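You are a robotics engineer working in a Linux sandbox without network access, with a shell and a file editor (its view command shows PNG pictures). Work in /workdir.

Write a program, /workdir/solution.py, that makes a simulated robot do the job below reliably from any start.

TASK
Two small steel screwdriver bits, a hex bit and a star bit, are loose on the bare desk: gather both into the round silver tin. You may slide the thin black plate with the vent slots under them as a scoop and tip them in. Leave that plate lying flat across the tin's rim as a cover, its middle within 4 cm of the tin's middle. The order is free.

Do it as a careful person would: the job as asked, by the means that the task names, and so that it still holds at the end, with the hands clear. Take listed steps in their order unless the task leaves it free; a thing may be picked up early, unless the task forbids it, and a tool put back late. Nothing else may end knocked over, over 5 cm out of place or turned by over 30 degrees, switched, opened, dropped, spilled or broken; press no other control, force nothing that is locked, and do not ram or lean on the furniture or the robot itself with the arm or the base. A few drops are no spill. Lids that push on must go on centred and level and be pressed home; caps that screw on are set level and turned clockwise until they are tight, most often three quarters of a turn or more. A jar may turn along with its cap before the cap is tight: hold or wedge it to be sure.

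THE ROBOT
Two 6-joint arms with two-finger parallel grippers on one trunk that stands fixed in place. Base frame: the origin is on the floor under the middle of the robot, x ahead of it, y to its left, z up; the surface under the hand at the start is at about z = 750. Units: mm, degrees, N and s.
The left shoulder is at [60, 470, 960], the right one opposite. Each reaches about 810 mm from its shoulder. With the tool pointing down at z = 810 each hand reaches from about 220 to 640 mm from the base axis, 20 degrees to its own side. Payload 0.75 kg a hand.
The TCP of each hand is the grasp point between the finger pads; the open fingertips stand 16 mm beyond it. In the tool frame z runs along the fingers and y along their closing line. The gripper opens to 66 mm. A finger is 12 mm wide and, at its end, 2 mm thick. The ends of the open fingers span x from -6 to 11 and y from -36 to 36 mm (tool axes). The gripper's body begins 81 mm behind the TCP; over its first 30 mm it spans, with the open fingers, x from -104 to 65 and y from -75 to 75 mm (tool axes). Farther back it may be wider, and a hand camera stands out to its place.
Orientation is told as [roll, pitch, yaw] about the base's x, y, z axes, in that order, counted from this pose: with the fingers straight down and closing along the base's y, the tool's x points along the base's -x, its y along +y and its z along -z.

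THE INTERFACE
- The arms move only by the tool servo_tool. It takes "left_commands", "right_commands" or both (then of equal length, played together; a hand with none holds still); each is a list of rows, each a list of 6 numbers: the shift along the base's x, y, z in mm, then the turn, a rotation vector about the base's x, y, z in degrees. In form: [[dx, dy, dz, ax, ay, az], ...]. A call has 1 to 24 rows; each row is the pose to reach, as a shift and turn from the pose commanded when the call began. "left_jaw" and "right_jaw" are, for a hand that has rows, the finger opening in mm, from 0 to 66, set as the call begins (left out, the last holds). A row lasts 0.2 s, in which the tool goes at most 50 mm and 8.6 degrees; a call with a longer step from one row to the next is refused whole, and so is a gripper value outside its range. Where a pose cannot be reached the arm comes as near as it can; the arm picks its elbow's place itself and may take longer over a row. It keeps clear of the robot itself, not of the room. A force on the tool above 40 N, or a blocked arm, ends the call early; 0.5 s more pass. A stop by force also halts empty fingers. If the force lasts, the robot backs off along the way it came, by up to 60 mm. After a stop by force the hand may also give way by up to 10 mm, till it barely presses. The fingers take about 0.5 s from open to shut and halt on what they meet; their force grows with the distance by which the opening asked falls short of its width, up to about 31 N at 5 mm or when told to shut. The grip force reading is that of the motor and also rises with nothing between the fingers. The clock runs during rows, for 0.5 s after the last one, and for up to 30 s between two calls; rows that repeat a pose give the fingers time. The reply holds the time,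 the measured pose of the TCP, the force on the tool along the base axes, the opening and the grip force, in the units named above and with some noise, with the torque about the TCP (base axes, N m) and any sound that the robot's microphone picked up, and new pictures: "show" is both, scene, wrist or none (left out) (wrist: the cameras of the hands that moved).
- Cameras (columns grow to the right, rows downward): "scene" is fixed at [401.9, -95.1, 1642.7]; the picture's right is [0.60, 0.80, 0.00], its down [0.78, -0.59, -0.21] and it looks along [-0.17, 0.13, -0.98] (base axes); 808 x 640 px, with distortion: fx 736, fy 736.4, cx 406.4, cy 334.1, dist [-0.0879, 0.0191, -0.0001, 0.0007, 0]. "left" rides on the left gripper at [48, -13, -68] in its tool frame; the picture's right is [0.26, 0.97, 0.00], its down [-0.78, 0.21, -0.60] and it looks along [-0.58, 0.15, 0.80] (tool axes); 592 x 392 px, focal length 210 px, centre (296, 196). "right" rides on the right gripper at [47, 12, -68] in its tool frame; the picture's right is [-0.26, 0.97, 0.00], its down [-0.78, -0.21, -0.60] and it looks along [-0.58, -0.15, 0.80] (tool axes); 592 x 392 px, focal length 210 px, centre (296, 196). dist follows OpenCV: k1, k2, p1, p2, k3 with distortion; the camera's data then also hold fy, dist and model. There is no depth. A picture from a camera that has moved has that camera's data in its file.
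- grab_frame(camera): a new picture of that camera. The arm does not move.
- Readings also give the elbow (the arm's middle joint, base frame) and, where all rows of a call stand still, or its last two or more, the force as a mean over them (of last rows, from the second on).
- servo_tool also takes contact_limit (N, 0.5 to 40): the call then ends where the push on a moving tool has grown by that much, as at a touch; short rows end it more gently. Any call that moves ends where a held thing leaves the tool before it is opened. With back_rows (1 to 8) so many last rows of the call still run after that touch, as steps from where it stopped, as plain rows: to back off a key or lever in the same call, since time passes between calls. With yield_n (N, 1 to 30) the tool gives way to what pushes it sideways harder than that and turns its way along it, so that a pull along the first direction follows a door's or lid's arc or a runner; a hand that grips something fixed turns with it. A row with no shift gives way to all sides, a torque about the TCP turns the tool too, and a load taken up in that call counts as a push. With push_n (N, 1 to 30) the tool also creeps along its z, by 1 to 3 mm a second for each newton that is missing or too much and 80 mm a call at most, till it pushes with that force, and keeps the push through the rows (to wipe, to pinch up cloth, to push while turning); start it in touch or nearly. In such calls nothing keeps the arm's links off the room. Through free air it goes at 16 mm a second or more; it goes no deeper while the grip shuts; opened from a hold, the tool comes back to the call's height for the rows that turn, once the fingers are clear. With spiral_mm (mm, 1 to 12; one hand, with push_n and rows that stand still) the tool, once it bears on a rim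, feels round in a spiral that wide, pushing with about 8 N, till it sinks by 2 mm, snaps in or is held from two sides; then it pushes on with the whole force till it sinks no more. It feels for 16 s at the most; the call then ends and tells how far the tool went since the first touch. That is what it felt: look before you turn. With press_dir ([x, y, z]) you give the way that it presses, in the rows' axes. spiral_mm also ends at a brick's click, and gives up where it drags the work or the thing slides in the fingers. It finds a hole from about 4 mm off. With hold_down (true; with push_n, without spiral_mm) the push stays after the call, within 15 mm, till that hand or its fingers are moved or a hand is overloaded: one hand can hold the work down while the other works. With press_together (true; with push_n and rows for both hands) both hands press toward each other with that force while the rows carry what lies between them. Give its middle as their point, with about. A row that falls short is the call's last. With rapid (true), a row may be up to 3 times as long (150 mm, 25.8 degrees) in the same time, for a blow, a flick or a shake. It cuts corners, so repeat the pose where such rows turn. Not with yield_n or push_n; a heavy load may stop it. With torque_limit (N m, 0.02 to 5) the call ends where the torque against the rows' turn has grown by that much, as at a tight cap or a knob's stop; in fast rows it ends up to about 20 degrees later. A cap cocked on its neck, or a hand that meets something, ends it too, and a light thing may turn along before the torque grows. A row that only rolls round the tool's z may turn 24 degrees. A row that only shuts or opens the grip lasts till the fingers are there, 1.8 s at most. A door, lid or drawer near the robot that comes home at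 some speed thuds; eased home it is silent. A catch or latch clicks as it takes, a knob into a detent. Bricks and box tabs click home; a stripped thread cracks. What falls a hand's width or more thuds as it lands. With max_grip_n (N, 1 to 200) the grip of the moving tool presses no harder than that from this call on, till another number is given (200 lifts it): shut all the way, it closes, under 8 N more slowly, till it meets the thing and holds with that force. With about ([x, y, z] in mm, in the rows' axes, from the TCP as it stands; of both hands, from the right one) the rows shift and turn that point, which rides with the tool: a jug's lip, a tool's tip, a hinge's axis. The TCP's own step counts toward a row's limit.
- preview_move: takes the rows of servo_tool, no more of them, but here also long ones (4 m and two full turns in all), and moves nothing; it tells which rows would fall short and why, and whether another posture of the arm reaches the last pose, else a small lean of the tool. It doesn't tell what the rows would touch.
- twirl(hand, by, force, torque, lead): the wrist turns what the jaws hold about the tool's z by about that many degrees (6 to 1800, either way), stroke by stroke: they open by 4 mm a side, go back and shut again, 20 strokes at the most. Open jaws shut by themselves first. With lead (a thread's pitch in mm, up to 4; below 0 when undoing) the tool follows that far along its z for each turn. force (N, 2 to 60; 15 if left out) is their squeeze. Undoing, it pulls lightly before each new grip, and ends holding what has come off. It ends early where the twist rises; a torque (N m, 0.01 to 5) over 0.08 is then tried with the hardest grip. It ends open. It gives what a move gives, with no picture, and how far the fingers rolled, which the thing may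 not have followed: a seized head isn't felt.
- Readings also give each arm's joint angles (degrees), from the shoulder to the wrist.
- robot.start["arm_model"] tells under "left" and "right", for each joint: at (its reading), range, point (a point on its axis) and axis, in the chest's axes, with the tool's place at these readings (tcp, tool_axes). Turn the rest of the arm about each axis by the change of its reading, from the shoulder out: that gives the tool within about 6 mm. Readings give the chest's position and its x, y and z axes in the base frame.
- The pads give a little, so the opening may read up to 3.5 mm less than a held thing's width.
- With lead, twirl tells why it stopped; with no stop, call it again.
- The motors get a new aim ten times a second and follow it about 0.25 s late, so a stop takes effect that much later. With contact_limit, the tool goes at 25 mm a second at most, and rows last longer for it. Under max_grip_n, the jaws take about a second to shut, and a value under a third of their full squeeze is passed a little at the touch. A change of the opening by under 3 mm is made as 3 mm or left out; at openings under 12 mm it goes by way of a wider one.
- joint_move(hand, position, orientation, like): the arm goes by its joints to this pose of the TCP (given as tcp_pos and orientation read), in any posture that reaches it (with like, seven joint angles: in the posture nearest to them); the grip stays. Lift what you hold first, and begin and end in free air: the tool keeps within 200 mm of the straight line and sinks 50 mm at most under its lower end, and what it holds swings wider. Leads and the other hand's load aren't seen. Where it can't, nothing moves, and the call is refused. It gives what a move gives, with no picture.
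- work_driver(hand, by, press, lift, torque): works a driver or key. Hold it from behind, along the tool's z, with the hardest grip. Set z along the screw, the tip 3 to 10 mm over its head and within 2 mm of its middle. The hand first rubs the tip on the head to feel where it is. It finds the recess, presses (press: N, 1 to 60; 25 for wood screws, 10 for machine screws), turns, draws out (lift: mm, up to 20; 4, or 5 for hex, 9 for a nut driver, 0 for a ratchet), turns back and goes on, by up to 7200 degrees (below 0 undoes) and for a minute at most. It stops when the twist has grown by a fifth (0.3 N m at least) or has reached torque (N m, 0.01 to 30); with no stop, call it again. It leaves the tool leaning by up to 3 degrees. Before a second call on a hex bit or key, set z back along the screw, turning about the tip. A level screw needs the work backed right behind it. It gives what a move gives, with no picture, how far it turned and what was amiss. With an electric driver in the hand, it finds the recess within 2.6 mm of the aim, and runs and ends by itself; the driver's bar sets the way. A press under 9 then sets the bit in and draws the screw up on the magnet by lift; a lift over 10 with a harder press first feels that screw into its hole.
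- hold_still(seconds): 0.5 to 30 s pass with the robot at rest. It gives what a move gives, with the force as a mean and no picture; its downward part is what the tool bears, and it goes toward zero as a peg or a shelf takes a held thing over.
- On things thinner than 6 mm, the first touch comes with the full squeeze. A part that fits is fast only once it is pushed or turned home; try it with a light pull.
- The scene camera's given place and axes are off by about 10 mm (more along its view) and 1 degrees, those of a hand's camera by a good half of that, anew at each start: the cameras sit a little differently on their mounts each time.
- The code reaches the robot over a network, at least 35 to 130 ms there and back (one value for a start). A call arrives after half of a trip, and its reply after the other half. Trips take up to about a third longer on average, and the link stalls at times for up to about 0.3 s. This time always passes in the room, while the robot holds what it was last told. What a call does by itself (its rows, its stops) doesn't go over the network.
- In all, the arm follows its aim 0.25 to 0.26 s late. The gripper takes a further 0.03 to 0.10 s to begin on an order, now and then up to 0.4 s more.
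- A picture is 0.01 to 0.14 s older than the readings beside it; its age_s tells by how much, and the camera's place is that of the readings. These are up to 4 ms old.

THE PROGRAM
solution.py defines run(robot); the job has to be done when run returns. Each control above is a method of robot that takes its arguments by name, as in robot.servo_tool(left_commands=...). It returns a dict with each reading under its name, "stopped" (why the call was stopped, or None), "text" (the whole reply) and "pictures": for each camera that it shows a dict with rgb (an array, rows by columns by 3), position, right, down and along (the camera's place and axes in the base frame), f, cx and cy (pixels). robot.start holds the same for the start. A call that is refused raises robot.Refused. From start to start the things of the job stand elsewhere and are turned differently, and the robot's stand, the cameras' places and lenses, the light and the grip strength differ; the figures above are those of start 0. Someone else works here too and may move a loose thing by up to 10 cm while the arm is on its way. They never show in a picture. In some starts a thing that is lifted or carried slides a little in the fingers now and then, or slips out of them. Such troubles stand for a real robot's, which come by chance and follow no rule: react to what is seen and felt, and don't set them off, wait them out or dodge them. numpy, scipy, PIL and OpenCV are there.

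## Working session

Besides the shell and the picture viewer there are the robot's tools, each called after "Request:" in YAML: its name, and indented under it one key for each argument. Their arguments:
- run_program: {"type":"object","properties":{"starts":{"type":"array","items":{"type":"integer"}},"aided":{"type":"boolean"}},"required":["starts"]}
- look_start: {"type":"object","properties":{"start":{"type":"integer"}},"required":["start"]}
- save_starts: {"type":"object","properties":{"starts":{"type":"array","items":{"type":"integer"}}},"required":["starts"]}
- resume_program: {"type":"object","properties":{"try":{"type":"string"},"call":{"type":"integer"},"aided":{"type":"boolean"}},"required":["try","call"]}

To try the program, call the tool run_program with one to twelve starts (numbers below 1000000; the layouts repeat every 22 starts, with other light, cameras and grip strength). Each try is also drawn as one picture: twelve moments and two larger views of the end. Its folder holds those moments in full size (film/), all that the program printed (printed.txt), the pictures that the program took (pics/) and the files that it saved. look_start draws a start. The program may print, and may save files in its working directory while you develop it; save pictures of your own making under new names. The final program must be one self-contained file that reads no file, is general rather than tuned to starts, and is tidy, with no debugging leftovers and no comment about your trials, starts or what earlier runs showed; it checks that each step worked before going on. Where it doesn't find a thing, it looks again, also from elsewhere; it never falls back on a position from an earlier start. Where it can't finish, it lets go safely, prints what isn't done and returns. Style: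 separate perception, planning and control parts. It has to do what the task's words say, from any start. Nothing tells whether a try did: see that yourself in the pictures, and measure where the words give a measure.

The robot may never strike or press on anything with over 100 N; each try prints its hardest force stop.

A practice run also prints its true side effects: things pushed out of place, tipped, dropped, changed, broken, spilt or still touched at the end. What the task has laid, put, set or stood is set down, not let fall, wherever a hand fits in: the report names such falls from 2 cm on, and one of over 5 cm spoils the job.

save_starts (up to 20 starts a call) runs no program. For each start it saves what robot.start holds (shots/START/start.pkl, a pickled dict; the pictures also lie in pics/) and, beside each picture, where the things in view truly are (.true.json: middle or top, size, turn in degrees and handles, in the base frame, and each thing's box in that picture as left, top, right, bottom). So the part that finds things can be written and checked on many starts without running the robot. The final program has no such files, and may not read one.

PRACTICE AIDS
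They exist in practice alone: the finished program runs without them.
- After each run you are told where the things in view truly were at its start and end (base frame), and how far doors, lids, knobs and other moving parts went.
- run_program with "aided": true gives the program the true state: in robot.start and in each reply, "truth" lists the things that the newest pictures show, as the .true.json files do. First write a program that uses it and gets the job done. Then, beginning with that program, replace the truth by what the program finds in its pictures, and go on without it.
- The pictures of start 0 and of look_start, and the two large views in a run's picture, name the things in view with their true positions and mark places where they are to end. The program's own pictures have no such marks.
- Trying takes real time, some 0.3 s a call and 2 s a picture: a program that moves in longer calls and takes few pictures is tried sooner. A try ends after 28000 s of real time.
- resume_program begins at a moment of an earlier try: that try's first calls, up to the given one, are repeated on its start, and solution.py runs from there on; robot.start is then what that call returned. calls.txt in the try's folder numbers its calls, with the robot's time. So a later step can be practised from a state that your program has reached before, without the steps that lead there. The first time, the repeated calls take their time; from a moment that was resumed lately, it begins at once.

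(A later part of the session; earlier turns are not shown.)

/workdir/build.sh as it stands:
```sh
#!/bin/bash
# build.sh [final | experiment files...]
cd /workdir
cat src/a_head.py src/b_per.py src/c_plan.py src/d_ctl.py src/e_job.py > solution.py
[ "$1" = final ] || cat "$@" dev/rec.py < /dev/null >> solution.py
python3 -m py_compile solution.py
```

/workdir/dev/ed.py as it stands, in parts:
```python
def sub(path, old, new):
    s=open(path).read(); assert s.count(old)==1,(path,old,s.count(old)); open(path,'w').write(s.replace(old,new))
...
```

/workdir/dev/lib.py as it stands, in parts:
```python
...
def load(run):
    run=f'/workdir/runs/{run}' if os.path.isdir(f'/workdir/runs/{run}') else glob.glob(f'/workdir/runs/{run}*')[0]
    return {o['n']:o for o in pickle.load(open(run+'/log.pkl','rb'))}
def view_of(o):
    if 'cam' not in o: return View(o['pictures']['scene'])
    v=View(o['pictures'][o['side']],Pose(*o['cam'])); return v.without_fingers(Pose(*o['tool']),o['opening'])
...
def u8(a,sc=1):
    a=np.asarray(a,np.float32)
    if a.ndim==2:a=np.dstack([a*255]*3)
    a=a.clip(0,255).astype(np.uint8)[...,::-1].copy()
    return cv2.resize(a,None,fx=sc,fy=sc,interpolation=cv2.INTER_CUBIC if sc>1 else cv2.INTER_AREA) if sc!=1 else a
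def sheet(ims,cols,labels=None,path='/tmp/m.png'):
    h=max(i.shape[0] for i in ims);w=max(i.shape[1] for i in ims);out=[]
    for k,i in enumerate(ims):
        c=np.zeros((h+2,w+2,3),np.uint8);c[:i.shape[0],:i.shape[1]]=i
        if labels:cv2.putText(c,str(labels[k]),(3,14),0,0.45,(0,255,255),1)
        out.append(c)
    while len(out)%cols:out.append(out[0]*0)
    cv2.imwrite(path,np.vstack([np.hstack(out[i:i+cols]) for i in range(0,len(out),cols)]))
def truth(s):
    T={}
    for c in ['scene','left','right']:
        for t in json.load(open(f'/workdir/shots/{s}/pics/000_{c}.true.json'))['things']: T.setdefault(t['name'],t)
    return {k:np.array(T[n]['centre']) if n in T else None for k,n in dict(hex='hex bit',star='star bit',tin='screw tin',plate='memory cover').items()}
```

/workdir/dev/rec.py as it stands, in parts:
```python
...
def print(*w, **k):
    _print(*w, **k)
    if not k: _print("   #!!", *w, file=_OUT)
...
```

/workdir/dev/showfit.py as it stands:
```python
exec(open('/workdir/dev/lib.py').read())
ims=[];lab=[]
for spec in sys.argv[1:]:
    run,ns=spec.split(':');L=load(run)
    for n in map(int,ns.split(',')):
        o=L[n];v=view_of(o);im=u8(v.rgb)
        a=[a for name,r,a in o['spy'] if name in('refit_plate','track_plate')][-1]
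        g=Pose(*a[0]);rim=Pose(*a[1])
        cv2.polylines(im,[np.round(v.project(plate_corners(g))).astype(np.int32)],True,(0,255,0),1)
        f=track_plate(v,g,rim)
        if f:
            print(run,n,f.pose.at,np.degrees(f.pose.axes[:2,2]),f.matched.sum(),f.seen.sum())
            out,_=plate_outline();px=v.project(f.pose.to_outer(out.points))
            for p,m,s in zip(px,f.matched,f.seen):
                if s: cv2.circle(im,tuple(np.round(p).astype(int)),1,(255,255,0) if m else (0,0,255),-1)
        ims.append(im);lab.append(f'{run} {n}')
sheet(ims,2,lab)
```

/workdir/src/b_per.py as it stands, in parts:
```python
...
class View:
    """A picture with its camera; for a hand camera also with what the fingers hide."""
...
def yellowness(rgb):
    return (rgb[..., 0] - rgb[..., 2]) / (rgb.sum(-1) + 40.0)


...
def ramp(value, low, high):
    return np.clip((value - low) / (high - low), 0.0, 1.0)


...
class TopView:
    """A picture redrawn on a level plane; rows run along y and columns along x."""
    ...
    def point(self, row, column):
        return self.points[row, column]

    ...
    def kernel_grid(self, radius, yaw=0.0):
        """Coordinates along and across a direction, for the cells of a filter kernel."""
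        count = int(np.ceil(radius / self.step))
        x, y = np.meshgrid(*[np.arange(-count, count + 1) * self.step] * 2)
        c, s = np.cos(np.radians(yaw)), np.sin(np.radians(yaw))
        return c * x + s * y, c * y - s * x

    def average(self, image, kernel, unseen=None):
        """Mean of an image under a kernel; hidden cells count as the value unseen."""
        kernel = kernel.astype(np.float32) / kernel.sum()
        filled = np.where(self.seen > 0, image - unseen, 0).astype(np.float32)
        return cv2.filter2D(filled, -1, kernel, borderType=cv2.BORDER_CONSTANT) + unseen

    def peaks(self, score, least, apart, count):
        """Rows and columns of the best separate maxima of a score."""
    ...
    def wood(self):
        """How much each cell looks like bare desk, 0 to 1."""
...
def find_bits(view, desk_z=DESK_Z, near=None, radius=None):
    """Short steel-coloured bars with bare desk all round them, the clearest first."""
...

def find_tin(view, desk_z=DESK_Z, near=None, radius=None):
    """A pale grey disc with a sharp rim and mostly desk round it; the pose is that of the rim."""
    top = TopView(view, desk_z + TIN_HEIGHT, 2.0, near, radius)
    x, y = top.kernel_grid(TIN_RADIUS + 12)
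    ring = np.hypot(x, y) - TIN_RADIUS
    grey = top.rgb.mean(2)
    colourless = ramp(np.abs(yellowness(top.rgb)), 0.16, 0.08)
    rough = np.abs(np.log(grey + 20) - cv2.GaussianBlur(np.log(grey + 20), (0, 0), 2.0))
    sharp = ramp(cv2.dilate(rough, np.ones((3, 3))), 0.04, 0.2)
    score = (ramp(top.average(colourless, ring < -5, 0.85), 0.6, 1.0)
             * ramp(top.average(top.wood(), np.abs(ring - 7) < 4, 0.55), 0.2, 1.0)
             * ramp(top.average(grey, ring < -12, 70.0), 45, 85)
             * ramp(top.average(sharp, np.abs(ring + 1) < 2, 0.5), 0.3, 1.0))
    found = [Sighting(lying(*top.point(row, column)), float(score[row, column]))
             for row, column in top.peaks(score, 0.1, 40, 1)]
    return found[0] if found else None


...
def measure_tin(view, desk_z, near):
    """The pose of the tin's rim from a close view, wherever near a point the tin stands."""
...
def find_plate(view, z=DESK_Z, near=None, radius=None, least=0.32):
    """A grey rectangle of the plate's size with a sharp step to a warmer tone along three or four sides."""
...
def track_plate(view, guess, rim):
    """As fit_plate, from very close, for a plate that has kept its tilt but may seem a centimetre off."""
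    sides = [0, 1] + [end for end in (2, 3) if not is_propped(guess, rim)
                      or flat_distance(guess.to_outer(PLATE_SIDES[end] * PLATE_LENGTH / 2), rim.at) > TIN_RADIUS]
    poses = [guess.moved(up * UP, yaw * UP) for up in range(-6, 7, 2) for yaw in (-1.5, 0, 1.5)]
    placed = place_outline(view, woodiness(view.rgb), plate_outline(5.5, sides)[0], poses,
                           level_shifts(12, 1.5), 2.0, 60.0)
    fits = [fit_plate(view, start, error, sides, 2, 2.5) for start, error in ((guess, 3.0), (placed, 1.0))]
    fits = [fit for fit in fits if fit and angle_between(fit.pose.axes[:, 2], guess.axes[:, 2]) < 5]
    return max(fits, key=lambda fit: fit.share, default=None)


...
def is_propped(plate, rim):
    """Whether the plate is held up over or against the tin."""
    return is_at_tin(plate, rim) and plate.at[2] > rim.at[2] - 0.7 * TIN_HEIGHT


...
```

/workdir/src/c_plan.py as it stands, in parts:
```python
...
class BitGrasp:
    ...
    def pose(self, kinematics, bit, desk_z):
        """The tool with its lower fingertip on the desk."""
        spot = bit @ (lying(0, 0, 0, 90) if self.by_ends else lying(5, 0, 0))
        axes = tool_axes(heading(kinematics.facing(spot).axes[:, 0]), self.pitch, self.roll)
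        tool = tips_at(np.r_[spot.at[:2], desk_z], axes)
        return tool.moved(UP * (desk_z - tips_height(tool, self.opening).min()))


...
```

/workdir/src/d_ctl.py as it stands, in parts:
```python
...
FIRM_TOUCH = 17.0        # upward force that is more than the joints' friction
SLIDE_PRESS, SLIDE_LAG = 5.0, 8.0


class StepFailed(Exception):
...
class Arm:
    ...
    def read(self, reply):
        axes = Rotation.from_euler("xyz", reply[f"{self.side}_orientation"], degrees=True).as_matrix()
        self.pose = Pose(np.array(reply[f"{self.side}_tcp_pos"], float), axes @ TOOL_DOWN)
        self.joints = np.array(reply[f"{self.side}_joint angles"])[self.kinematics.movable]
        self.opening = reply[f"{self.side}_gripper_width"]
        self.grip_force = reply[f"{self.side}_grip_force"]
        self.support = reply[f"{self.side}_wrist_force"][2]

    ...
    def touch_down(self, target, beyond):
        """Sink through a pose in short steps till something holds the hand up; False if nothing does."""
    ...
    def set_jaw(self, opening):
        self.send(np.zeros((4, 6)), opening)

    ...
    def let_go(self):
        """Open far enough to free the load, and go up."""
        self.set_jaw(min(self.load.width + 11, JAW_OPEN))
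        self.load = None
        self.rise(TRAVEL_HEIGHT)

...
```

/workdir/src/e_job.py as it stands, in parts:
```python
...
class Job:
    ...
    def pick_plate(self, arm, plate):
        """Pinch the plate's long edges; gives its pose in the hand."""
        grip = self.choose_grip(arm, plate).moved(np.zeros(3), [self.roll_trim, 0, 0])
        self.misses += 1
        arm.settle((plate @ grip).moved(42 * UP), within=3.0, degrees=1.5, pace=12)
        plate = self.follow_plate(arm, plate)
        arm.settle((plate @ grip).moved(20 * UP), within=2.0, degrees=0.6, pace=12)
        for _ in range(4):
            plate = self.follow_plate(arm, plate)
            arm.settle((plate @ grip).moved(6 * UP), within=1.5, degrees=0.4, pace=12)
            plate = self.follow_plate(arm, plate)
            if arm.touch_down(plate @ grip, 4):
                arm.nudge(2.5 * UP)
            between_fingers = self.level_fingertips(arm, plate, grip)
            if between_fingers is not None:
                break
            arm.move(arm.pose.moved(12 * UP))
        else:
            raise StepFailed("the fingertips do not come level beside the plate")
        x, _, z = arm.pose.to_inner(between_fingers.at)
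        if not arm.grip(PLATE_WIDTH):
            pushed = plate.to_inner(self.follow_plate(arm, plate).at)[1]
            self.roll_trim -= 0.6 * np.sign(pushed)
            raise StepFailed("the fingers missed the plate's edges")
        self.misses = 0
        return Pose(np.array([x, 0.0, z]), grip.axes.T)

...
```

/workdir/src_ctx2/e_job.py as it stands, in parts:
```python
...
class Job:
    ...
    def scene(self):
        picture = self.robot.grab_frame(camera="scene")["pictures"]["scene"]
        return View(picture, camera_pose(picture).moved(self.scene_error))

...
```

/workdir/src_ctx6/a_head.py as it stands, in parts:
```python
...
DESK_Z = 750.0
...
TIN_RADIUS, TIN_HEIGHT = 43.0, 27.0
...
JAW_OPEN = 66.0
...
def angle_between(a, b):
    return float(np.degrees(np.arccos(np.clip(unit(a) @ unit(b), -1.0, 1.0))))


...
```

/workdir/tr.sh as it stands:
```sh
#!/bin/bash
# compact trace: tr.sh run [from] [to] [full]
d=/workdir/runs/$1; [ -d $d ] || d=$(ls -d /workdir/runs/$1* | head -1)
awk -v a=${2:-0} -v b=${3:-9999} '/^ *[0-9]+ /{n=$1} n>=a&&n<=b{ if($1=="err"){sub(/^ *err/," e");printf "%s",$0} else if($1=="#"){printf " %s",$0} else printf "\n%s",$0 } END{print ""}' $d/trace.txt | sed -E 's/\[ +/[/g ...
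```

View /tmp/m.png

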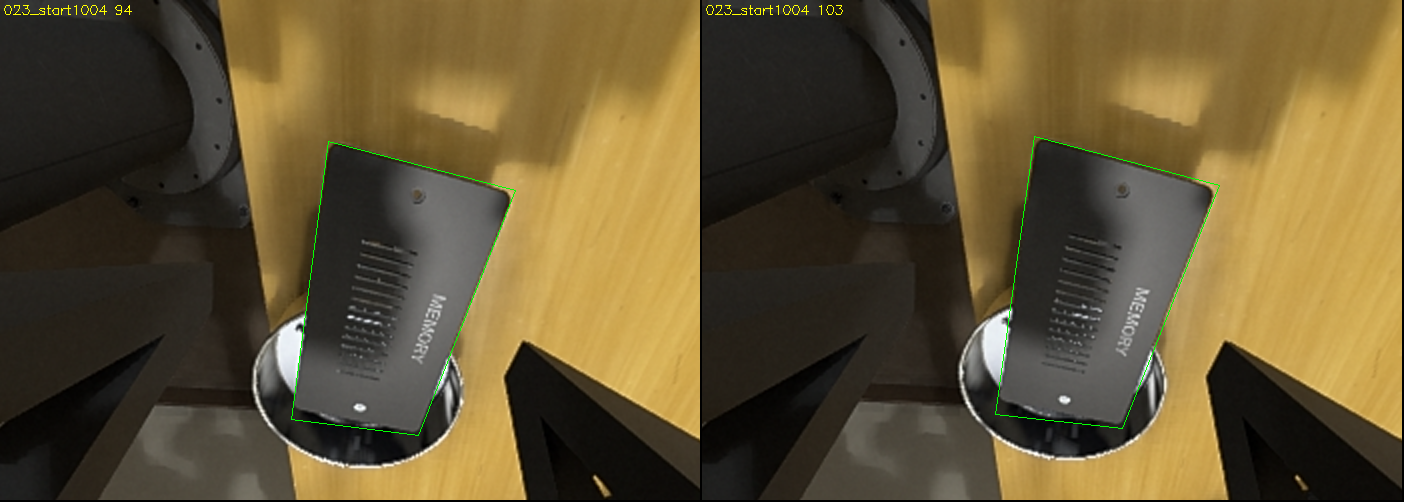

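```bash
cd /workdir && ./tr.sh 023_start1004 0 20; cat > /tmp/dbg.py <<'E'
exec(open('/workdir/dev/lib.py').read())
L=load('023_start1004')
v=view_of(L[3])
top = TopView(v, DESK_Z + TIN_HEIGHT, 2.0)
x, y = top.kernel_grid(TIN_RADIUS + 12)
ring = np.hypot(x, y) - TIN_RADIUS
grey = top.rgb.mean(2)
colourless = ramp(np.abs(yellowness(top.rgb)), 0.16, 0.08)
rough = np.abs(np.log(grey + 20) - cv2.GaussianBlur(np.log(grey + 20), (0, 0), 2.0))
sharp = ramp(cv2.dilate(rough, np.ones((3, 3))), 0.04, 0.2)
parts=[top.average(colourless, ring < -5, 0.85),top.average(top.wood(), np.abs(ring - 7) < 4, 0.55),top.average(grey, ring < -12, 70.0),top.average(sharp, np.abs(ring + 1) < 2, 0.5)]
score=ramp(parts[0],.6,1)*ramp(parts[1],.2,1)*ramp(parts[2],45,85)*ramp(parts[3],.3,1)
for r,c in top.peaks(score,0.02,40,4): print(top.point(r,c),score[r,c],[round(float(p[r,c]),2) for p in parts])
sheet([u8(v.rgb),u8(top.rgb,1.6)],2)
E
python3 /tmp/dbg.py
```

```text
 3 picture scene # find_tin [408 402 777] y0 s0.35
 4 picture scene # find_plate [392 192 751.5]] y0 s0.35 # plan_plate_grasps [P(p-10 a0 c0.0)] # plan_plate_grasps []
 7 picture left # find_tin [526 352 777] y0 s0.12 # fit_rim None # fit_rim None
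 #!! Trying again: the tin is not where it was seen.
 9 picture scene # find_plate [392 192 751.5] y90 s0.98
 12 picture left # find_tin [400 -56 777] y0 s0.51 # plan_plate_grasps [P(p-25 a0 c3.0)] # plan_plate_grasps []
 15 picture left # find_tin [390 -54 777] y0 s0.71 # fit_rim [386.6 -50.2 781.7] y-0 n[0.1 3.2] 103/103 # count_bits_in_tin 0
 18 picture left # find_plate [402 170 751.5]] y93 n[-1.4 1.8]
 20 picture left # find_plate [400.1 170.7 751.5]] y93 n[-1.4 1.9] # covers False # plan_plate_grasps [P(p-25 a0 c3.0)] # plan_plate_shift None # plan_plate_grasps [P(p-25 a0 c3.0)]
[408. 402. 777.] 0.3541172 [0.96, 0.69, 215.43, 0.74]
[386. -28. 777.] 0.33226046 [1.0, 0.47, 252.19, 0.98]
[546. 174. 777.] 0.18086594 [1.0, 0.48, 250.53, 0.66]
[510. 358. 777.] 0.17694479 [0.99, 0.41, 181.68, 0.78]
```

View /tmp/m.png

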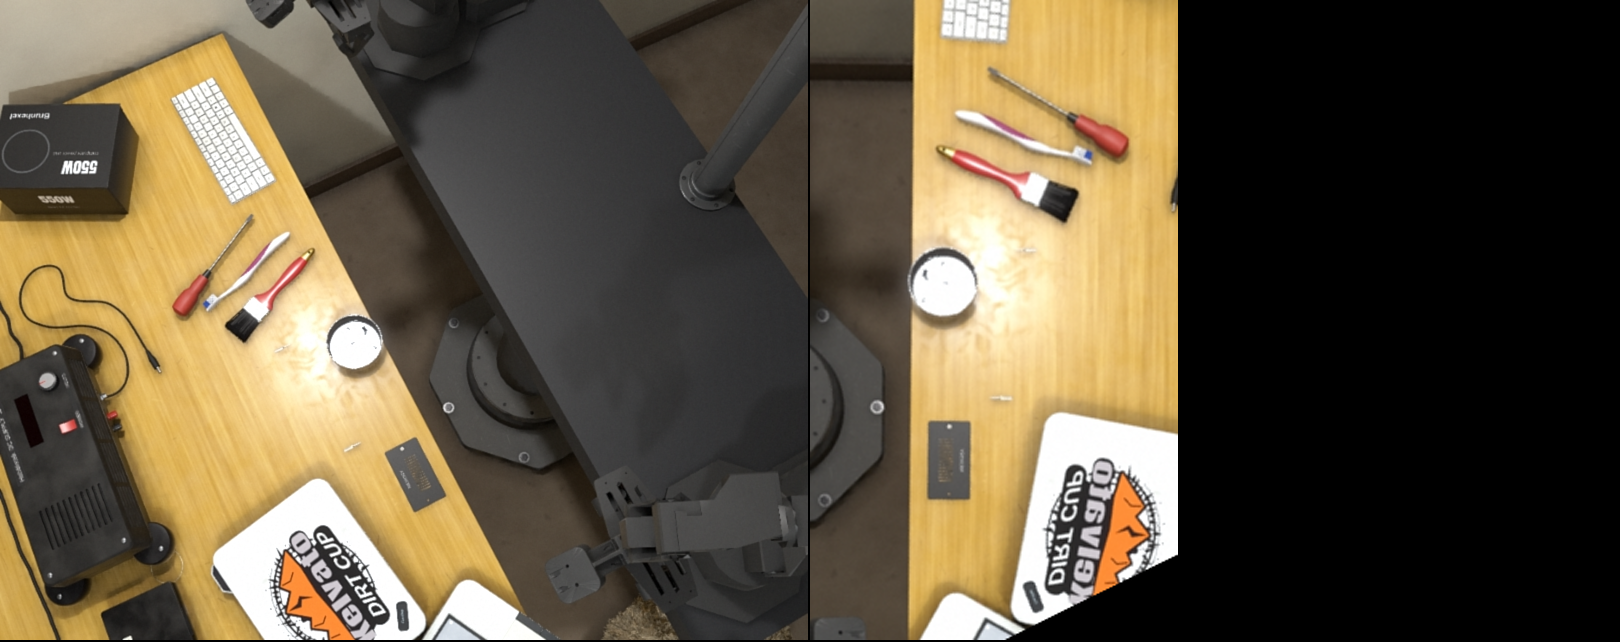

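```bash
cd /workdir && ls shots | sort -n | tr '\n' ' '; echo; ls dev; ls runs | wc -l; nproc; df -h . | tail -1
```

```text
0 1 2 3 4 5 6 7 8 9 10 11 12 13 14 15 16 17 18 19 20 21 22 23 24 25 26 27 28 29 30 31 32 33 34 35 36 37 38 39 
an.py
blind.py
drop.py
drop2.py
e1.py
e2.py
e3.py
e_move.py
ed.py
fing.py
finger.npy
followtest.py
lag.py
lag2.py
lag3.py
lag4.py
lib.py
mv.py
platetest.py
platetest2.py
platetest3.py
pp.py
rec.py
rimtest.py
showfit.py
showmeasure.py
sum.sh
t1.py
t2.py
tins.pkl
tins.py
xlib.py
88
2
/dev/vda        252G  6.1G   76G   8% /
```

Request:
save_starts:
  starts: [2000,2001,2002,2003,2004,2005,2006,2007,2008,2009,2010,2011,2012,2013,2014,2015,2016,2017,2018,2019]

```text
shots/2000: start.pkl, pics/000_scene.true.json, pics/000_right.true.json, pics/000_left.true.json
shots/2001: start.pkl, pics/000_scene.true.json, pics/000_right.true.json, pics/000_left.true.json
shots/2002: start.pkl, pics/000_scene.true.json, pics/000_right.true.json, pics/000_left.true.json
shots/2003: start.pkl, pics/000_scene.true.json, pics/000_right.true.json, pics/000_left.true.json
shots/2004: start.pkl, pics/000_scene.true.json, pics/000_right.true.json, pics/000_left.true.json
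shots/2005: start.pkl, pics/000_scene.true.json, pics/000_right.true.json, pics/000_left.true.json
shots/2006: start.pkl, pics/000_scene.true.json, pics/000_right.true.json, pics/000_left.true.json
shots/2007: start.pkl, pics/000_scene.true.json, pics/000_right.true.json, pics/000_left.true.json
shots/2008: start.pkl, pics/000_scene.true.json, pics/000_right.true.json, pics/000_left.true.json
shots/2009: start.pkl, pics/000_scene.true.json, pics/000_right.true.json, pics/000_left.true.json
shots/2010: start.pkl, pics/000_scene.true.json, pics/000_right.true.json, pics/000_left.true.json
shots/2011: start.pkl, pics/000_scene.true.json, pics/000_right.true.json, pics/000_left.true.json
shots/2012: start.pkl, pics/000_scene.true.json, pics/000_right.true.json, pics/000_left.true.json
shots/2013: start.pkl, pics/000_scene.true.json, pics/000_right.true.json, pics/000_left.true.json
shots/2014: start.pkl, pics/000_scene.true.json, pics/000_right.true.json, pics/000_left.true.json
shots/2015: start.pkl, pics/000_scene.true.json, pics/000_right.true.json, pics/000_left.true.json
shots/2016: start.pkl, pics/000_scene.true.json, pics/000_right.true.json, pics/000_left.true.json
shots/2017: start.pkl, pics/000_scene.true.json, pics/000_right.true.json, pics/000_left.true.json
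shots/2018: start.pkl, pics/000_scene.true.json, pics/000_right.true.json, pics/000_left.true.json
shots/2019: start.pkl, pics/000_scene.true.json, pics/000_right.true.json, pics/000_left.true.json
```

Request:
save_starts:
  starts: [2020,2021,2022,2023,2024,2025,2026,2027,2028,2029,2030,2031,2032,2033,2034,2035,2036,2037,2038,2039]

```text
shots/2020: start.pkl, pics/000_scene.true.json, pics/000_right.true.json, pics/000_left.true.json
shots/2021: start.pkl, pics/000_scene.true.json, pics/000_right.true.json, pics/000_left.true.json
shots/2022: start.pkl, pics/000_scene.true.json, pics/000_right.true.json, pics/000_left.true.json
shots/2023: start.pkl, pics/000_scene.true.json, pics/000_right.true.json, pics/000_left.true.json
shots/2024: start.pkl, pics/000_scene.true.json, pics/000_right.true.json, pics/000_left.true.json
shots/2025: start.pkl, pics/000_scene.true.json, pics/000_right.true.json, pics/000_left.true.json
shots/2026: start.pkl, pics/000_scene.true.json, pics/000_right.true.json, pics/000_left.true.json
shots/2027: start.pkl, pics/000_scene.true.json, pics/000_right.true.json, pics/000_left.true.json
shots/2028: start.pkl, pics/000_scene.true.json, pics/000_right.true.json, pics/000_left.true.json
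shots/2029: start.pkl, pics/000_scene.true.json, pics/000_right.true.json, pics/000_left.true.json
shots/2030: start.pkl, pics/000_scene.true.json, pics/000_right.true.json, pics/000_left.true.json
shots/2031: start.pkl, pics/000_scene.true.json, pics/000_right.true.json, pics/000_left.true.json
shots/2032: start.pkl, pics/000_scene.true.json, pics/000_right.true.json, pics/000_left.true.json
shots/2033: start.pkl, pics/000_scene.true.json, pics/000_right.true.json, pics/000_left.true.json
shots/2034: start.pkl, pics/000_scene.true.json, pics/000_right.true.json, pics/000_left.true.json
shots/2035: start.pkl, pics/000_scene.true.json, pics/000_right.true.json, pics/000_left.true.json
shots/2036: start.pkl, pics/000_scene.true.json, pics/000_right.true.json, pics/000_left.true.json
shots/2037: start.pkl, pics/000_scene.true.json, pics/000_right.true.json, pics/000_left.true.json
shots/2038: start.pkl, pics/000_scene.true.json, pics/000_right.true.json, pics/000_left.true.json
shots/2039: start.pkl, pics/000_scene.true.json, pics/000_right.true.json, pics/000_left.true.json
```

Request:
save_starts:
  starts: [2040,2041,2042,2043,2044,2045,2046,2047,2048,2049,2050,2051,2052,2053,2054,2055,2056,2057,2058,2059]

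```text
shots/2040: start.pkl, pics/000_scene.true.json, pics/000_right.true.json, pics/000_left.true.json
shots/2041: start.pkl, pics/000_scene.true.json, pics/000_right.true.json, pics/000_left.true.json
shots/2042: start.pkl, pics/000_scene.true.json, pics/000_right.true.json, pics/000_left.true.json
shots/2043: start.pkl, pics/000_scene.true.json, pics/000_right.true.json, pics/000_left.true.json
shots/2044: start.pkl, pics/000_scene.true.json, pics/000_right.true.json, pics/000_left.true.json
shots/2045: start.pkl, pics/000_scene.true.json, pics/000_right.true.json, pics/000_left.true.json
shots/2046: start.pkl, pics/000_scene.true.json, pics/000_right.true.json, pics/000_left.true.json
shots/2047: start.pkl, pics/000_scene.true.json, pics/000_right.true.json, pics/000_left.true.json
shots/2048: start.pkl, pics/000_scene.true.json, pics/000_right.true.json, pics/000_left.true.json
shots/2049: start.pkl, pics/000_scene.true.json, pics/000_right.true.json, pics/000_left.true.json
shots/2050: start.pkl, pics/000_scene.true.json, pics/000_right.true.json, pics/000_left.true.json
shots/2051: start.pkl, pics/000_scene.true.json, pics/000_right.true.json, pics/000_left.true.json
shots/2052: start.pkl, pics/000_scene.true.json, pics/000_right.true.json, pics/000_left.true.json
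shots/2053: start.pkl, pics/000_scene.true.json, pics/000_right.true.json, pics/000_left.true.json
shots/2054: start.pkl, pics/000_scene.true.json, pics/000_right.true.json, pics/000_left.true.json
shots/2055: start.pkl, pics/000_scene.true.json, pics/000_right.true.json, pics/000_left.true.json
shots/2056: start.pkl, pics/000_scene.true.json, pics/000_right.true.json, pics/000_left.true.json
shots/2057: start.pkl, pics/000_scene.true.json, pics/000_right.true.json, pics/000_left.true.json
shots/2058: start.pkl, pics/000_scene.true.json, pics/000_right.true.json, pics/000_left.true.json
shots/2059: start.pkl, pics/000_scene.true.json, pics/000_right.true.json, pics/000_left.true.json
```

```bash
cd /workdir && cat > dev/scenetest.py <<'E'
exec(open('/workdir/dev/lib.py').read())
from multiprocessing import Pool
cv2.setNumThreads(1)
def parts_of(v,desk_z=DESK_Z,near=None,radius=None):
    top = TopView(v, desk_z + TIN_HEIGHT, 2.0,near,radius)
    x, y = top.kernel_grid(TIN_RADIUS + 12)
    ring = np.hypot(x, y) - TIN_RADIUS
    grey = top.rgb.mean(2)
    colourless = ramp(np.abs(yellowness(top.rgb)), 0.16, 0.08)
    rough = np.abs(np.log(grey + 20) - cv2.GaussianBlur(np.log(grey + 20), (0, 0), 2.0))
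    sharp = ramp(cv2.dilate(rough, np.ones((3, 3))), 0.04, 0.2)
    parts=[top.average(colourless, ring < -5, 0.85),top.average(top.wood(), np.abs(ring - 7) < 4, 0.55),top.average(grey, ring < -12, 70.0),top.average(sharp, np.abs(ring + 1) < 2, 0.5),top.average(top.seen,np.abs(ring)<2,0.)]
    score=ramp(parts[0],.6,1)*ramp(parts[1],.2,1)*ramp(parts[2],45,85)*ramp(parts[3],.3,1)
    return [(top.point(r,c),float(score[r,c]),[round(float(p[r,c]),2) for p in parts]) for r,c in top.peaks(score,0.02,40,4)]
def one(s):
    st=pickle.load(open(f'/workdir/shots/{s}/start.pkl','rb'));v=View(st['pictures']['scene']);T=truth(s)
    out=dict(s=s,T=T,tin=parts_of(v))
    out['bits']=[(b.pose.at,b.score) for b in find_bits(v)]
    p=find_plate(v);out['plate']=p and (p.pose.at,p.score)
    return out
if __name__=='__main__':
    S=sorted(map(int,os.listdir('/workdir/shots')))
    with Pool(2) as p: R=p.map(one,S)
    pickle.dump(R,open('/tmp/scene.pkl','wb'))
E
time python3 dev/scenetest.py; cat > /tmp/an.py <<'E'
import pickle,numpy as np
np.set_printoptions(precision=0,suppress=True,linewidth=200)
R=pickle.load(open('/tmp/scene.pkl','rb'))
d=lambda a,b:np.linalg.norm(a[:2]-b[:2])
for o in R:
    T=o['T']
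    tr=[p for p in o['tin'] if T['tin'] is not None and d(p[0],T['tin'])<45]; fa=[p for p in o['tin'] if T['tin'] is None or d(p[0],T['tin'])>=60]
    if not tr or tr[0][1]<0.45 or (fa and fa[0][1]>0.5*tr[0][1]): print(o['s'],o['s']%22,'TIN true',tr and (round(tr[0][1],2),tr[0][2]),'false',fa and (fa[0][0][:2],round(fa[0][1],2),fa[0][2]))
for o in R:
    T=o['T']
    tb=[T[k] for k in('hex','star') if T[k] is not None]
    hit=[max([s for p,s in o['bits'] if d(p,t)<40],default=0) for t in tb]
    fa=[(p[:2],round(s,2)) for p,s in o['bits'] if all(d(p,t)>=40 for t in tb)]
    if len(tb)<2 or min(hit)<0.1 or fa: print(o['s'],o['s']%22,'BITS',np.round(hit,2).tolist(),'false',fa)
for o in R:
    T=o['T'];p=o['plate']
    if T['plate'] is None or p is None or d(p[0],T['plate'])>45 or p[1]<0.5: print(o['s'],o['s']%22,'PLATE',T['plate'],p)
E
python3 /tmp/an.py
```

```text
1 1 TIN true (0.64, [1.0, 0.72, 245.84, 0.99, 1.0]) false (array([514., 100.]), 0.33, [0.97, 0.68, 224.33, 0.72, 0.64])
22 0 TIN true (0.43, [1.0, 0.64, 229.59, 0.84, 1.0]) false (array([488., 114.]), 0.22, [1.0, 0.47, 220.99, 0.76, 1.0])
24 2 TIN true (0.59, [1.0, 0.73, 180.54, 0.92, 1.0]) false (array([434., 396.]), 0.31, [0.97, 0.64, 221.03, 0.73, 0.68])
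31 9 TIN true (0.35, [1.0, 0.54, 80.06, 0.94, 1.0]) false (array([ 382., -374.]), 0.31, [0.94, 0.69, 136.47, 0.72, 0.55])
2015 13 TIN true (0.37, [1.0, 0.53, 223.12, 0.93, 1.0]) false (array([470., 104.]), 0.22, [1.0, 0.47, 210.33, 0.75, 1.0])
2016 14 TIN true (0.28, [1.0, 0.5, 127.3, 0.81, 1.0]) false (array([550., 174.]), 0.18, [0.99, 0.49, 207.98, 0.67, 1.0])
2028 4 TIN true (0.63, [1.0, 0.82, 144.4, 0.88, 1.0]) false (array([510., -98.]), 0.34, [1.0, 0.77, 66.43, 0.92, 1.0])
2033 9 TIN true (0.17, [1.0, 0.37, 113.31, 0.85, 1.0]) false (array([504., -68.]), 0.21, [1.0, 0.73, 60.02, 0.89, 1.0])
2053 7 TIN true (0.55, [1.0, 0.69, 113.5, 0.92, 1.0]) false (array([374., 220.]), 0.32, [0.97, 0.84, 65.09, 0.91, 1.0])
2055 9 TIN true (0.44, [1.0, 0.57, 98.8, 0.97, 1.0]) false (array([366., 396.]), 0.33, [0.97, 0.63, 222.22, 0.75, 0.68])
1 1 BITS [0.0, 0.41] false []
7 7 BITS [0.0, 0.36] false []
31 9 BITS [0.0, 0.38] false []
2003 1 BITS [0.0, 0.39] false []
2008 6 BITS [0.2, 0.0] false []
2013 11 BITS [0.0, 0.43] false []
2014 12 BITS [0.0, 0.39] false [(array([ 404., -357.]), 0.19)]
2015 13 BITS [0.0, 0.34] false []
2018 16 BITS [0.0, 0.35] false []
2025 1 BITS [0.0, 0.34] false [(array([ 405., -344.]), 0.21)]
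2041 17 BITS [0.0, 0.41] false []
2048 2 BITS [0.0, 0.39] false []
2050 4 BITS [0.0, 0.31] false []
2051 5 BITS [0.0, 0.35] false []
2057 11 BITS [0.0, 0.39] false []
1 1 PLATE [350. 130. 751.] (array([360., 120., 752.]), 0.4242280125617981)
7 7 PLATE [350. 130. 751.] None
33 11 PLATE [350. 130. 751.] (array([362., 126., 752.]), 0.3974091112613678)
38 16 PLATE [400. 130. 751.] (array([392., 128., 752.]), 0.4098348915576935)
2002 0 PLATE [350. 130. 751.] None
2008 6 PLATE [350. 180. 751.] None
2013 11 PLATE [350. 130. 751.] (array([356., 120., 752.]), 0.3891907036304474)
2014 12 PLATE [350. 130. 751.] None
2021 19 PLATE [350. 130. 751.] None
2024 0 PLATE [350. 130. 751.] (array([350., 120., 752.]), 0.46198585629463196)
2025 1 PLATE [350. 130. 751.] (array([358., 154., 752.]), 0.4018614888191223)
2050 4 PLATE [400. 230. 751.] None
real	2m31.413s
user	4m46.288s
sys	0m2.141s
```

```bash
cd /workdir && cat > dev/tintest.py <<'E'
exec(open('/workdir/dev/lib.py').read())
from multiprocessing import Pool
cv2.setNumThreads(1)
def parts_of(v,desk_z=DESK_Z,near=None,radius=None):
    top = TopView(v, desk_z + TIN_HEIGHT, 2.0,near,radius)
    x, y = top.kernel_grid(TIN_RADIUS + 12)
    ring = np.hypot(x, y) - TIN_RADIUS
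    grey = top.rgb.mean(2)
    colourless = ramp(np.abs(yellowness(top.rgb)), 0.16, 0.08)
    rough = np.abs(np.log(grey + 20) - cv2.GaussianBlur(np.log(grey + 20), (0, 0), 2.0))
    sharp = ramp(cv2.dilate(rough, np.ones((3, 3))), 0.04, 0.2)
    L=np.log(top.rgb+20)
    gy,gx=np.gradient(L,axis=(0,1))
    g2=((gx+1j*gy)**2).mean(2); mag=(gx**2+gy**2).mean(2)
    k=(3,3)
    g2=cv2.blur(g2.real,k)+1j*cv2.blur(g2.imag,k); mag=cv2.blur(mag,k)
    u=g2/(mag+0.06**2)*(cv2.erode(top.seen,np.ones((5,5)))>0)
    band=np.abs(ring+1)<2.5; e=np.exp(2j*np.arctan2(y,x))*band/band.sum()
    f=lambda a,b:cv2.filter2D(a.astype(np.float32),-1,b.astype(np.float32),borderType=cv2.BORDER_CONSTANT)
    rnd=f(u.real,e.real)+f(u.imag,e.imag)
    parts=[top.average(colourless, ring < -5, 0.85),top.average(top.wood(), np.abs(ring - 7) < 4, 0.55),top.average(grey, ring < -12, 70.0),top.average(sharp, np.abs(ring + 1) < 2, 0.5),top.average(top.seen,np.abs(ring)<2,0.),rnd]
    return top.points[...,:2].astype(np.float32),np.array(parts,np.float16)
def one(s):
    if isinstance(s,int):
        st=pickle.load(open(f'/workdir/shots/{s}/start.pkl','rb'));v=View(st['pictures']['scene']);T=truth(s)
        return [(f's{s}','scene',T['tin'],*parts_of(v))]
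    L=load(s);out=[];first=True
    T=truth(int(s.split('start')[1])%22)['tin']
    for n,o in L.items():
        for name,r,a in o.get('spy',[]):
            if name=='find_tin':
                if 'cam' not in o:
                    if not first: continue
                    first=False
                out.append((f'{s}:{n}','scene' if 'cam' not in o else 'near' if a else 'search',T,*parts_of(view_of(o),*a)))
    return out
if __name__=='__main__':
    S=sorted(map(int,os.listdir('/workdir/shots')))+[r[5:] for r in sorted(glob.glob("runs/01[2-9]_*")+glob.glob("runs/02*")) if os.path.exists(r+"/log.pkl")]
    with Pool(2) as p: R=sum(p.map(one,S),[])
    pickle.dump(R,open('/tmp/tin.pkl','wb'));print(len(R))
E
time python3 dev/tintest.py; cat > /tmp/an.py <<'E'
exec(open('/workdir/dev/lib.py').read())
np.set_printoptions(precision=2)
R=pickle.load(open('/tmp/tin.pkl','rb'))
old=lambda p:ramp(p[0],.6,1)*ramp(p[1],.2,1)*ramp(p[2],45,85)*ramp(p[3],.3,1)
new=lambda p:ramp(p[0],.6,1)*ramp(p[1],.1,.8)*ramp(p[2],45,85)*ramp(p[5]+0.35*(1-p[4]),.15,.7)
for kind in('scene','search','near'):
  for name,fn in(('old',old),('new',new)):
    rows=[]
    for tag,k,T,pts,p in R:
        if k!=kind: continue
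        p=p.astype(np.float32);s=fn(p);d=np.linalg.norm(pts-T[:2],axis=-1)
        t=np.where(d<48,s,0);f=np.where(d>=65,s,0)
        i=np.unravel_index(t.argmax(),t.shape);j=np.unravel_index(f.argmax(),f.shape)
        rows.append((t.max(),f.max(),tag,p[:,i[0],i[1]],p[:,j[0],j[1]]))
    t=np.array([r[0] for r in rows]);f=np.array([r[1] for r in rows])
    print(kind,name,len(rows),'true pct',np.percentile(t,[0,2,10,50]),'false pct',np.percentile(f,[50,90,98,100]),'wrong',((f>t)&(f>0.1)).sum(),'miss',(t<0.1).sum())
    if name=='new':
        for r in sorted(rows,key=lambda r:r[0]-r[1])[:6]: print('   ',r[2],round(r[0],2),round(r[1],2),r[3],r[4])
E
python3 /tmp/an.py
```

```text
638
scene old 171 true pct [0.17 0.36 0.61 0.92] false pct [0.22 0.33 0.37 0.42] wrong 2 miss 0
scene new 171 true pct [0.31 0.49 0.84 1.  ] false pct [0.2  0.33 0.38 0.43] wrong 0 miss 0
    s31 0.45 0.34 [ 1.    0.52 80.19  0.97  1.    0.62] [  0.95   0.71 140.75   0.69   0.56   0.24]
    s2033 0.31 0.18 [  1.     0.37 113.31   0.85   1.     0.59] [  1.     0.47 248.25   0.52   1.     0.34]
    023_start1004:3 0.54 0.4 [  1.     0.48 252.12   0.96   1.     0.84] [  0.96   0.69 209.     0.74   0.61   0.3 ]
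    s2016 0.33 0.14 [  1.     0.51 126.31   0.79   1.     0.46] [  1.     0.46 209.62   0.65   1.     0.3 ]
    s2015 0.45 0.23 [  1.     0.51 222.62   0.93   1.     0.57] [  1.     0.49 212.38   0.58   1.     0.37]
    s24 0.61 0.34 [  1.     0.72 176.88   0.89   1.     0.53] [  0.97   0.6  212.12   0.74   0.64   0.31]
search old 41 true pct [0.11 0.11 0.22 0.54] false pct [0.16 0.19 0.2  0.21] wrong 2 miss 0
search new 41 true pct [0.13 0.14 0.27 0.76] false pct [0.18 0.19 0.31 0.33] wrong 2 miss 0
    020_start4:143 0.14 0.33 [ 0.86  0.67 70.    0.61  0.24  0.12] [  0.96   0.59 196.12   0.62   0.65   0.31]
    020_start4:104 0.13 0.31 [ 0.86  0.68 70.    0.6   0.24  0.1 ] [  0.96   0.53 184.75   0.63   0.65   0.33]
    019_start4:238 0.24 0.18 [ 0.89  0.53 88.69  0.74  0.53  0.28] [ 0.88  0.56 86.88  0.62  0.26  0.11]
    019_start4:282 0.24 0.19 [ 0.89  0.53 89.56  0.69  0.45  0.25] [ 0.88  0.64 90.06  0.6   0.37  0.12]
    019_start4:128 0.27 0.18 [ 0.89  0.55 96.    0.75  0.6   0.32] [ 0.88  0.57 85.88  0.61  0.26  0.11]
    019_start4:216 0.28 0.19 [ 0.9   0.54 92.62  0.75  0.61  0.34] [ 0.88  0.64 91.94  0.6   0.38  0.13]
near old 426 true pct [0.   0.09 0.12 0.7 ] false pct [0.13 0.22 0.26 0.27] wrong 20 miss 36
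near new 426 true pct [0.   0.1  0.16 0.68] false pct [0.16 0.29 0.32 0.34] wrong 40 miss 2
    023_start1004:7 0.0 0.16 [ 0.85  0.55 70.    0.5   0.    0.  ] [  0.92   0.39 107.31   0.64   0.3    0.16]
    021_start62:6 0.1 0.19 [ 0.85  0.61 70.    0.5   0.    0.  ] [  0.83   0.67 103.62   0.49   0.29   0.12]
    012_start7:6 0.1 0.19 [ 0.85  0.61 70.    0.5  -0.    0.  ] [ 0.79  0.66 93.19  0.64  0.37  0.2 ]
    017_start40:6 0.14 0.21 [ 0.85  0.69 75.44  0.56  0.31  0.09] [  0.86   0.66 104.62   0.52   0.27   0.12]
    012_start4:25 0.1 0.18 [ 0.85  0.61 70.    0.5   0.   -0.  ] [ 0.81  0.76 80.    0.68  0.46  0.19]
    019_start4:21 0.1 0.17 [ 0.85  0.61 70.    0.5   0.   -0.  ] [ 0.81  0.72 81.94  0.7   0.42  0.16]
real	0m12.597s
user	0m17.590s
sys	0m3.300s
```

```bash
cd /workdir && cat > /tmp/an.py <<'E'
exec(open('/workdir/dev/lib.py').read())
np.set_printoptions(precision=2)
R=pickle.load(open('/tmp/tin.pkl','rb'))
old=lambda p:ramp(p[0],.6,1)*ramp(p[1],.2,1)*ramp(p[2],45,85)*ramp(p[3],.3,1)
V={'old':old}
for u,lo,hi in ((0,.15,.6),(0,.2,.6),(0.15,.2,.6),(.25,.2,.6),(.25,.25,.6),(.3,.3,.6)):
    V[f'{u} {lo} {hi}']=lambda p,u=u,lo=lo,hi=hi:ramp(p[0],.6,1)*ramp(p[1],.1,.8)*ramp(p[2],45,85)*ramp(p[5]+u*(1-p[4]),lo,hi)
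for kind in('scene','search','near'):
  for name,fn in V.items():
    rows=[]
    for tag,k,T,pts,p in R:
        if k!=kind: continue
        p=p.astype(np.float32);s=fn(p);d=np.linalg.norm(pts-T[:2],axis=-1)
        t=np.where(d<35+13*(kind=='scene'),s,0);f=np.where(d>=65,s,0)
        rows.append((t.max(),f.max(),tag))
    t=np.array([r[0] for r in rows]);f=np.array([r[1] for r in rows])
    print(kind,name.ljust(14),len(rows),'true',np.percentile(t,[0,2,10,50]),'false',np.percentile(f,[50,90,98,100]),'wrong',((f>t)&(f>0.1)).sum(),'miss',(t<0.1).sum(),'ratio',np.sort(f/(t+1e-6))[-3:] if kind=='scene' else '')
E
python3 /tmp/an.py
```

```text
scene old            171 true [0.17 0.36 0.61 0.92] false [0.22 0.33 0.37 0.42] wrong 2 miss 0 ratio [0.91 1.07 1.23]
scene 0 0.15 0.6     171 true [0.38 0.54 0.87 1.  ] false [0.19 0.29 0.35 0.44] wrong 0 miss 0 ratio [0.48 0.5  0.59]
scene 0 0.2 0.6      171 true [0.38 0.54 0.87 1.  ] false [0.15 0.26 0.33 0.41] wrong 0 miss 0 ratio [0.44 0.45 0.49]
scene 0.15 0.2 0.6   171 true [0.38 0.54 0.87 1.  ] false [0.17 0.27 0.34 0.41] wrong 0 miss 0 ratio [0.45 0.49 0.57]
scene 0.25 0.2 0.6   171 true [0.38 0.54 0.87 1.  ] false [0.19 0.31 0.38 0.42] wrong 0 miss 0 ratio [0.49 0.54 0.71]
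scene 0.25 0.25 0.6  171 true [0.35 0.54 0.87 1.  ] false [0.14 0.27 0.33 0.38] wrong 0 miss 0 ratio [0.41 0.42 0.61]
scene 0.3 0.3 0.6    171 true [0.31 0.54 0.87 1.  ] false [0.12 0.24 0.31 0.38] wrong 0 miss 0 ratio [0.38 0.38 0.57]
search old            41 true [0.11 0.11 0.22 0.54] false [0.16 0.19 0.2  0.21] wrong 2 miss 0 ratio 
search 0 0.15 0.6     41 true [0.   0.   0.18 0.67] false [0.04 0.07 0.23 0.23] wrong 2 miss 2 ratio 
search 0 0.2 0.6      41 true [0.   0.   0.14 0.63] false [0.02 0.06 0.18 0.19] wrong 2 miss 2 ratio 
search 0.15 0.2 0.6   41 true [0.02 0.03 0.22 0.76] false [0.06 0.1  0.26 0.26] wrong 2 miss 2 ratio 
search 0.25 0.2 0.6   41 true [0.08 0.09 0.26 0.85] false [0.11 0.13 0.31 0.32] wrong 2 miss 2 ratio 
search 0.25 0.25 0.6  41 true [0.04 0.05 0.23 0.84] false [0.07 0.11 0.27 0.28] wrong 2 miss 2 ratio 
search 0.3 0.3 0.6    41 true [0.04 0.05 0.23 0.89] false [0.06 0.1  0.25 0.26] wrong 2 miss 2 ratio 
near old            426 true [0.   0.08 0.12 0.7 ] false [0.13 0.22 0.26 0.27] wrong 20 miss 36 ratio 
near 0 0.15 0.6     426 true [0.  0.  0.  0.8] false [0.01 0.12 0.15 0.17] wrong 1 miss 71 ratio 
near 0 0.2 0.6      426 true [0.   0.   0.   0.78] false [0.   0.06 0.09 0.13] wrong 0 miss 93 ratio 
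near 0.15 0.2 0.6   426 true [0.   0.   0.04 0.8 ] false [0.04 0.16 0.2  0.24] wrong 3 miss 56 ratio 
near 0.25 0.2 0.6   426 true [0.   0.04 0.1  0.81] false [0.1  0.24 0.27 0.31] wrong 10 miss 43 ratio 
near 0.25 0.25 0.6  426 true [0.   0.   0.06 0.79] false [0.06 0.19 0.23 0.27] wrong 5 miss 48 ratio 
near 0.3 0.3 0.6    426 true [0.   0.   0.06 0.78] false [0.05 0.18 0.23 0.28] wrong 7 miss 49 ratio 
```

```bash
cd /workdir && rm -rf src_ctx7 && cp -r src src_ctx7 && cat dev/ed.py && cat > /tmp/e.py <<'E'
exec(open('/workdir/dev/ed.py').read())
sub(B,'''def find_tin(view, desk_z=DESK_Z, near=None, radius=None):
    """A pale grey disc with a sharp rim and mostly desk round it; the pose is that of the rim."""
''','''def roundness(top, radius):
    """How much of a circle round each cell runs along edges in the picture."""
    dy, dx = np.gradient(np.log(top.rgb + 20), axis=(0, 1))
    straight, slanted, strength = (cv2.blur(part.mean(2), (3, 3))
                                   for part in (dx * dx - dy * dy, 2 * dx * dy, dx * dx + dy * dy))
    weight = cv2.erode(top.seen, np.ones((5, 5))) / (strength + 0.0036)
    x, y = top.kernel_grid(radius + 4)
    ring, angle = np.abs(np.hypot(x, y) - radius) < 2.5, np.arctan2(y, x)
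    return sum(cv2.filter2D(part * weight, -1, wave(2 * angle) * ring / ring.sum(), borderType=cv2.BORDER_CONSTANT)
               for part, wave in ((straight, np.cos), (slanted, np.sin)))


def find_tin(view, desk_z=DESK_Z, near=None, radius=None):
    """A pale grey disc with a round rim and mostly desk about it; the pose is that of the rim."""
''')
sub(B,'''    grey = top.rgb.mean(2)
    colourless = ramp(np.abs(yellowness(top.rgb)), 0.16, 0.08)
    rough = np.abs(np.log(grey + 20) - cv2.GaussianBlur(np.log(grey + 20), (0, 0), 2.0))
    sharp = ramp(cv2.dilate(rough, np.ones((3, 3))), 0.04, 0.2)
''','''    colourless = ramp(np.abs(yellowness(top.rgb)), 0.16, 0.08)
''')
sub(B,'''np.abs(ring - 7) < 4, 0.55), 0.2, 1.0)
             * ramp(top.average(grey, ring < -12, 70.0), 45, 85)
             * ramp(top.average(sharp, np.abs(ring + 1) < 2, 0.5), 0.3, 1.0))''','''np.abs(ring - 7) < 4, 0.55), 0.1, 0.8)
             * ramp(top.average(top.rgb.mean(2), ring < -12, 70.0), 45, 85)
             * ramp(roundness(top, TIN_RADIUS - 1), 0.17, 0.6))''')
sub(B,'''    """As fit_plate, from very close, for a plate that has kept its tilt but may seem a centimetre off."""''',
'''    """As fit_plate, from very close, for a plate that may seem a centimetre off.

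    It has about kept its tilt; the more of its outline a fit has matched, the more it may correct that.
    """''')
sub(B,'''    fits = [fit for fit in fits if fit and angle_between(fit.pose.axes[:, 2], guess.axes[:, 2]) < 5]
''','''    fits = [fit for fit in fits if fit and angle_between(fit.pose.axes[:, 2], guess.axes[:, 2])
            < 5 + 5 * ramp(fit.matched.sum(), 60, 85)]
''')
sub(D,'''        """Open far enough to free the load, and go up."""
        self.set_jaw(min(self.load.width + 11, JAW_OPEN))
''','''        """Open just far enough to free the load, and go up; fingers that have met a wall first ease off it."""
        wanted = min(self.load.width + 11, WIDEST_RELEASE)
        self.set_jaw(wanted)
        if self.opening < wanted - 1:
            self.set_jaw(max(self.opening - 3, 0))
''')
sub(D,'''SLIDE_PRESS, SLIDE_LAG = 5.0, 8.0
''','''SLIDE_PRESS, SLIDE_LAG = 5.0, 8.0
WIDEST_RELEASE = 60.0    # wider, the fingertips could wedge in the tin
''')
sub(E,'''            if arm.touch_down(plate @ grip, 4):''','''            if arm.touch_down(plate @ grip, 2 if is_propped(plate, self.rim) else 4):''')
E
python3 /tmp/e.py && ./build.sh && cat > dev/tintest2.py <<'E'
exec(open('/workdir/dev/lib.py').read())
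OLD={};exec(''.join(open(f'/workdir/src_ctx7/{n}.py').read() for n in ('a_head','b_per')),OLD) if False else None
import types
m=types.ModuleType('old');sys.modules['old']=m;exec(''.join(open(f'/workdir/src_ctx7/{n}.py').read() for n in ('a_head','b_per')),m.__dict__)
from multiprocessing import Pool
cv2.setNumThreads(1)
def one(s):
    L=load(s);out=[]
    for n,o in L.items():
        for name,r,a in o.get('spy',[]):
            if name=='find_tin' and a:
                v=view_of(o);p=measure_tin(v,a[0],a[1]);q=m.measure_tin(v,a[0],a[1])
                same=(p is None)==(q is None) and (p is None or np.abs(p.at-q.at).max()<2)
                out.append(None if same else f'{s}:{n} near {a[1]} old {q and q.at} new {p and p.at}')
    return out
if __name__=='__main__':
    S=[r[5:] for r in sorted(glob.glob("runs/01[2-9]_*")+glob.glob("runs/02*")) if os.path.exists(r+"/log.pkl")]
    with Pool(2) as p: R=sum(p.map(one,S),[])
    print(len(R),*filter(None,R),sep='\n')
E
time python3 dev/tintest2.py; python3 dev/showfit.py 023_start1004:96,105,114; grep -h " w6[0-9]\.[0-9] " runs/021*/trace.txt | grep -o " w6[0-9]\.[0-9] " | sort | uniq -c;  grep -h " w1[0-9]\.[0-9] " runs/021*/trace.txt | grep -o " w1[0-9]\.[0-9] " | sort | uniq -c
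```

```text
def sub(path, old, new):
    s=open(path).read(); assert s.count(old)==1,(path,old,s.count(old)); open(path,'w').write(s.replace(old,new))
def between(path,a,b,new):
    s=open(path).read(); i=s.index(a); j=s.index(b,i); open(path,'w').write(s[:i]+new+s[j:])
A,B,C,D,E=('/workdir/src/'+n for n in ('a_head.py','b_per.py','c_plan.py','d_ctl.py','e_job.py'))
426
015_start10:44 near [400. -26. 777.] old [380.9 -23.8 785.1] new [380.5 -28.8 783.4]
019_start4:53 near [425.5  33.2 774.8] old [426.7  27.3 776.6] new [425.3  19.2 785.2]
019_start55:126 near [405.8 -20.7 779.1] old [407.4 -20.7 781.2] new [408.  -19.  778.9]
020_start55:61 near [408.4 -26.6 778.5] old [409.  -17.  775.7] new [408.3 -19.1 778.6]
021_start59:6 near [424.  -43.7 777. ] old [428.  -39.3 779.8] new None
023_start1004 96 [400.6  -9.7 784.8] [-0.3  2.5] 89 114
023_start1004 105 [400.5  -9.9 784.1] [-0.8  2.2] 88 114
      1  w64.3 
      1  w64.5 
      1  w64.7 
      1  w64.8 
      1  w64.9 
      1  w65.0 
      6  w65.1 
     11  w65.2 
     39  w65.3 
     80  w65.4 
      2  w65.5 
     21  w65.6 
     31  w65.7 
      5  w65.8 
    137  w65.9 
    130  w66.0 
     36  w66.1 
      9  w12.6 
      3  w12.8 
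      1  w13.1 
      1  w14.2 
      7  w14.3 
      2  w14.4 
      9  w14.6 
      4  w14.7 
     18  w14.8 
      8  w14.9 
     16  w15.0 
      5  w15.1 
      5  w15.2 
      4  w15.6 
      1  w15.8 
      3  w16.0 
      9  w16.1 
      9  w16.2 
      7  w16.3 
      1  w16.4 
      2  w16.5 
      1  w16.9 
      1  w18.4 
      1  w18.6 
      1  w18.7 
      1  w19.0 
     14  w19.4 
      2  w19.5 
      1  w19.7 
     20  w19.8 
      1  w19.9 
real	0m35.097s
user	1m0.972s
sys	0m4.780s
```

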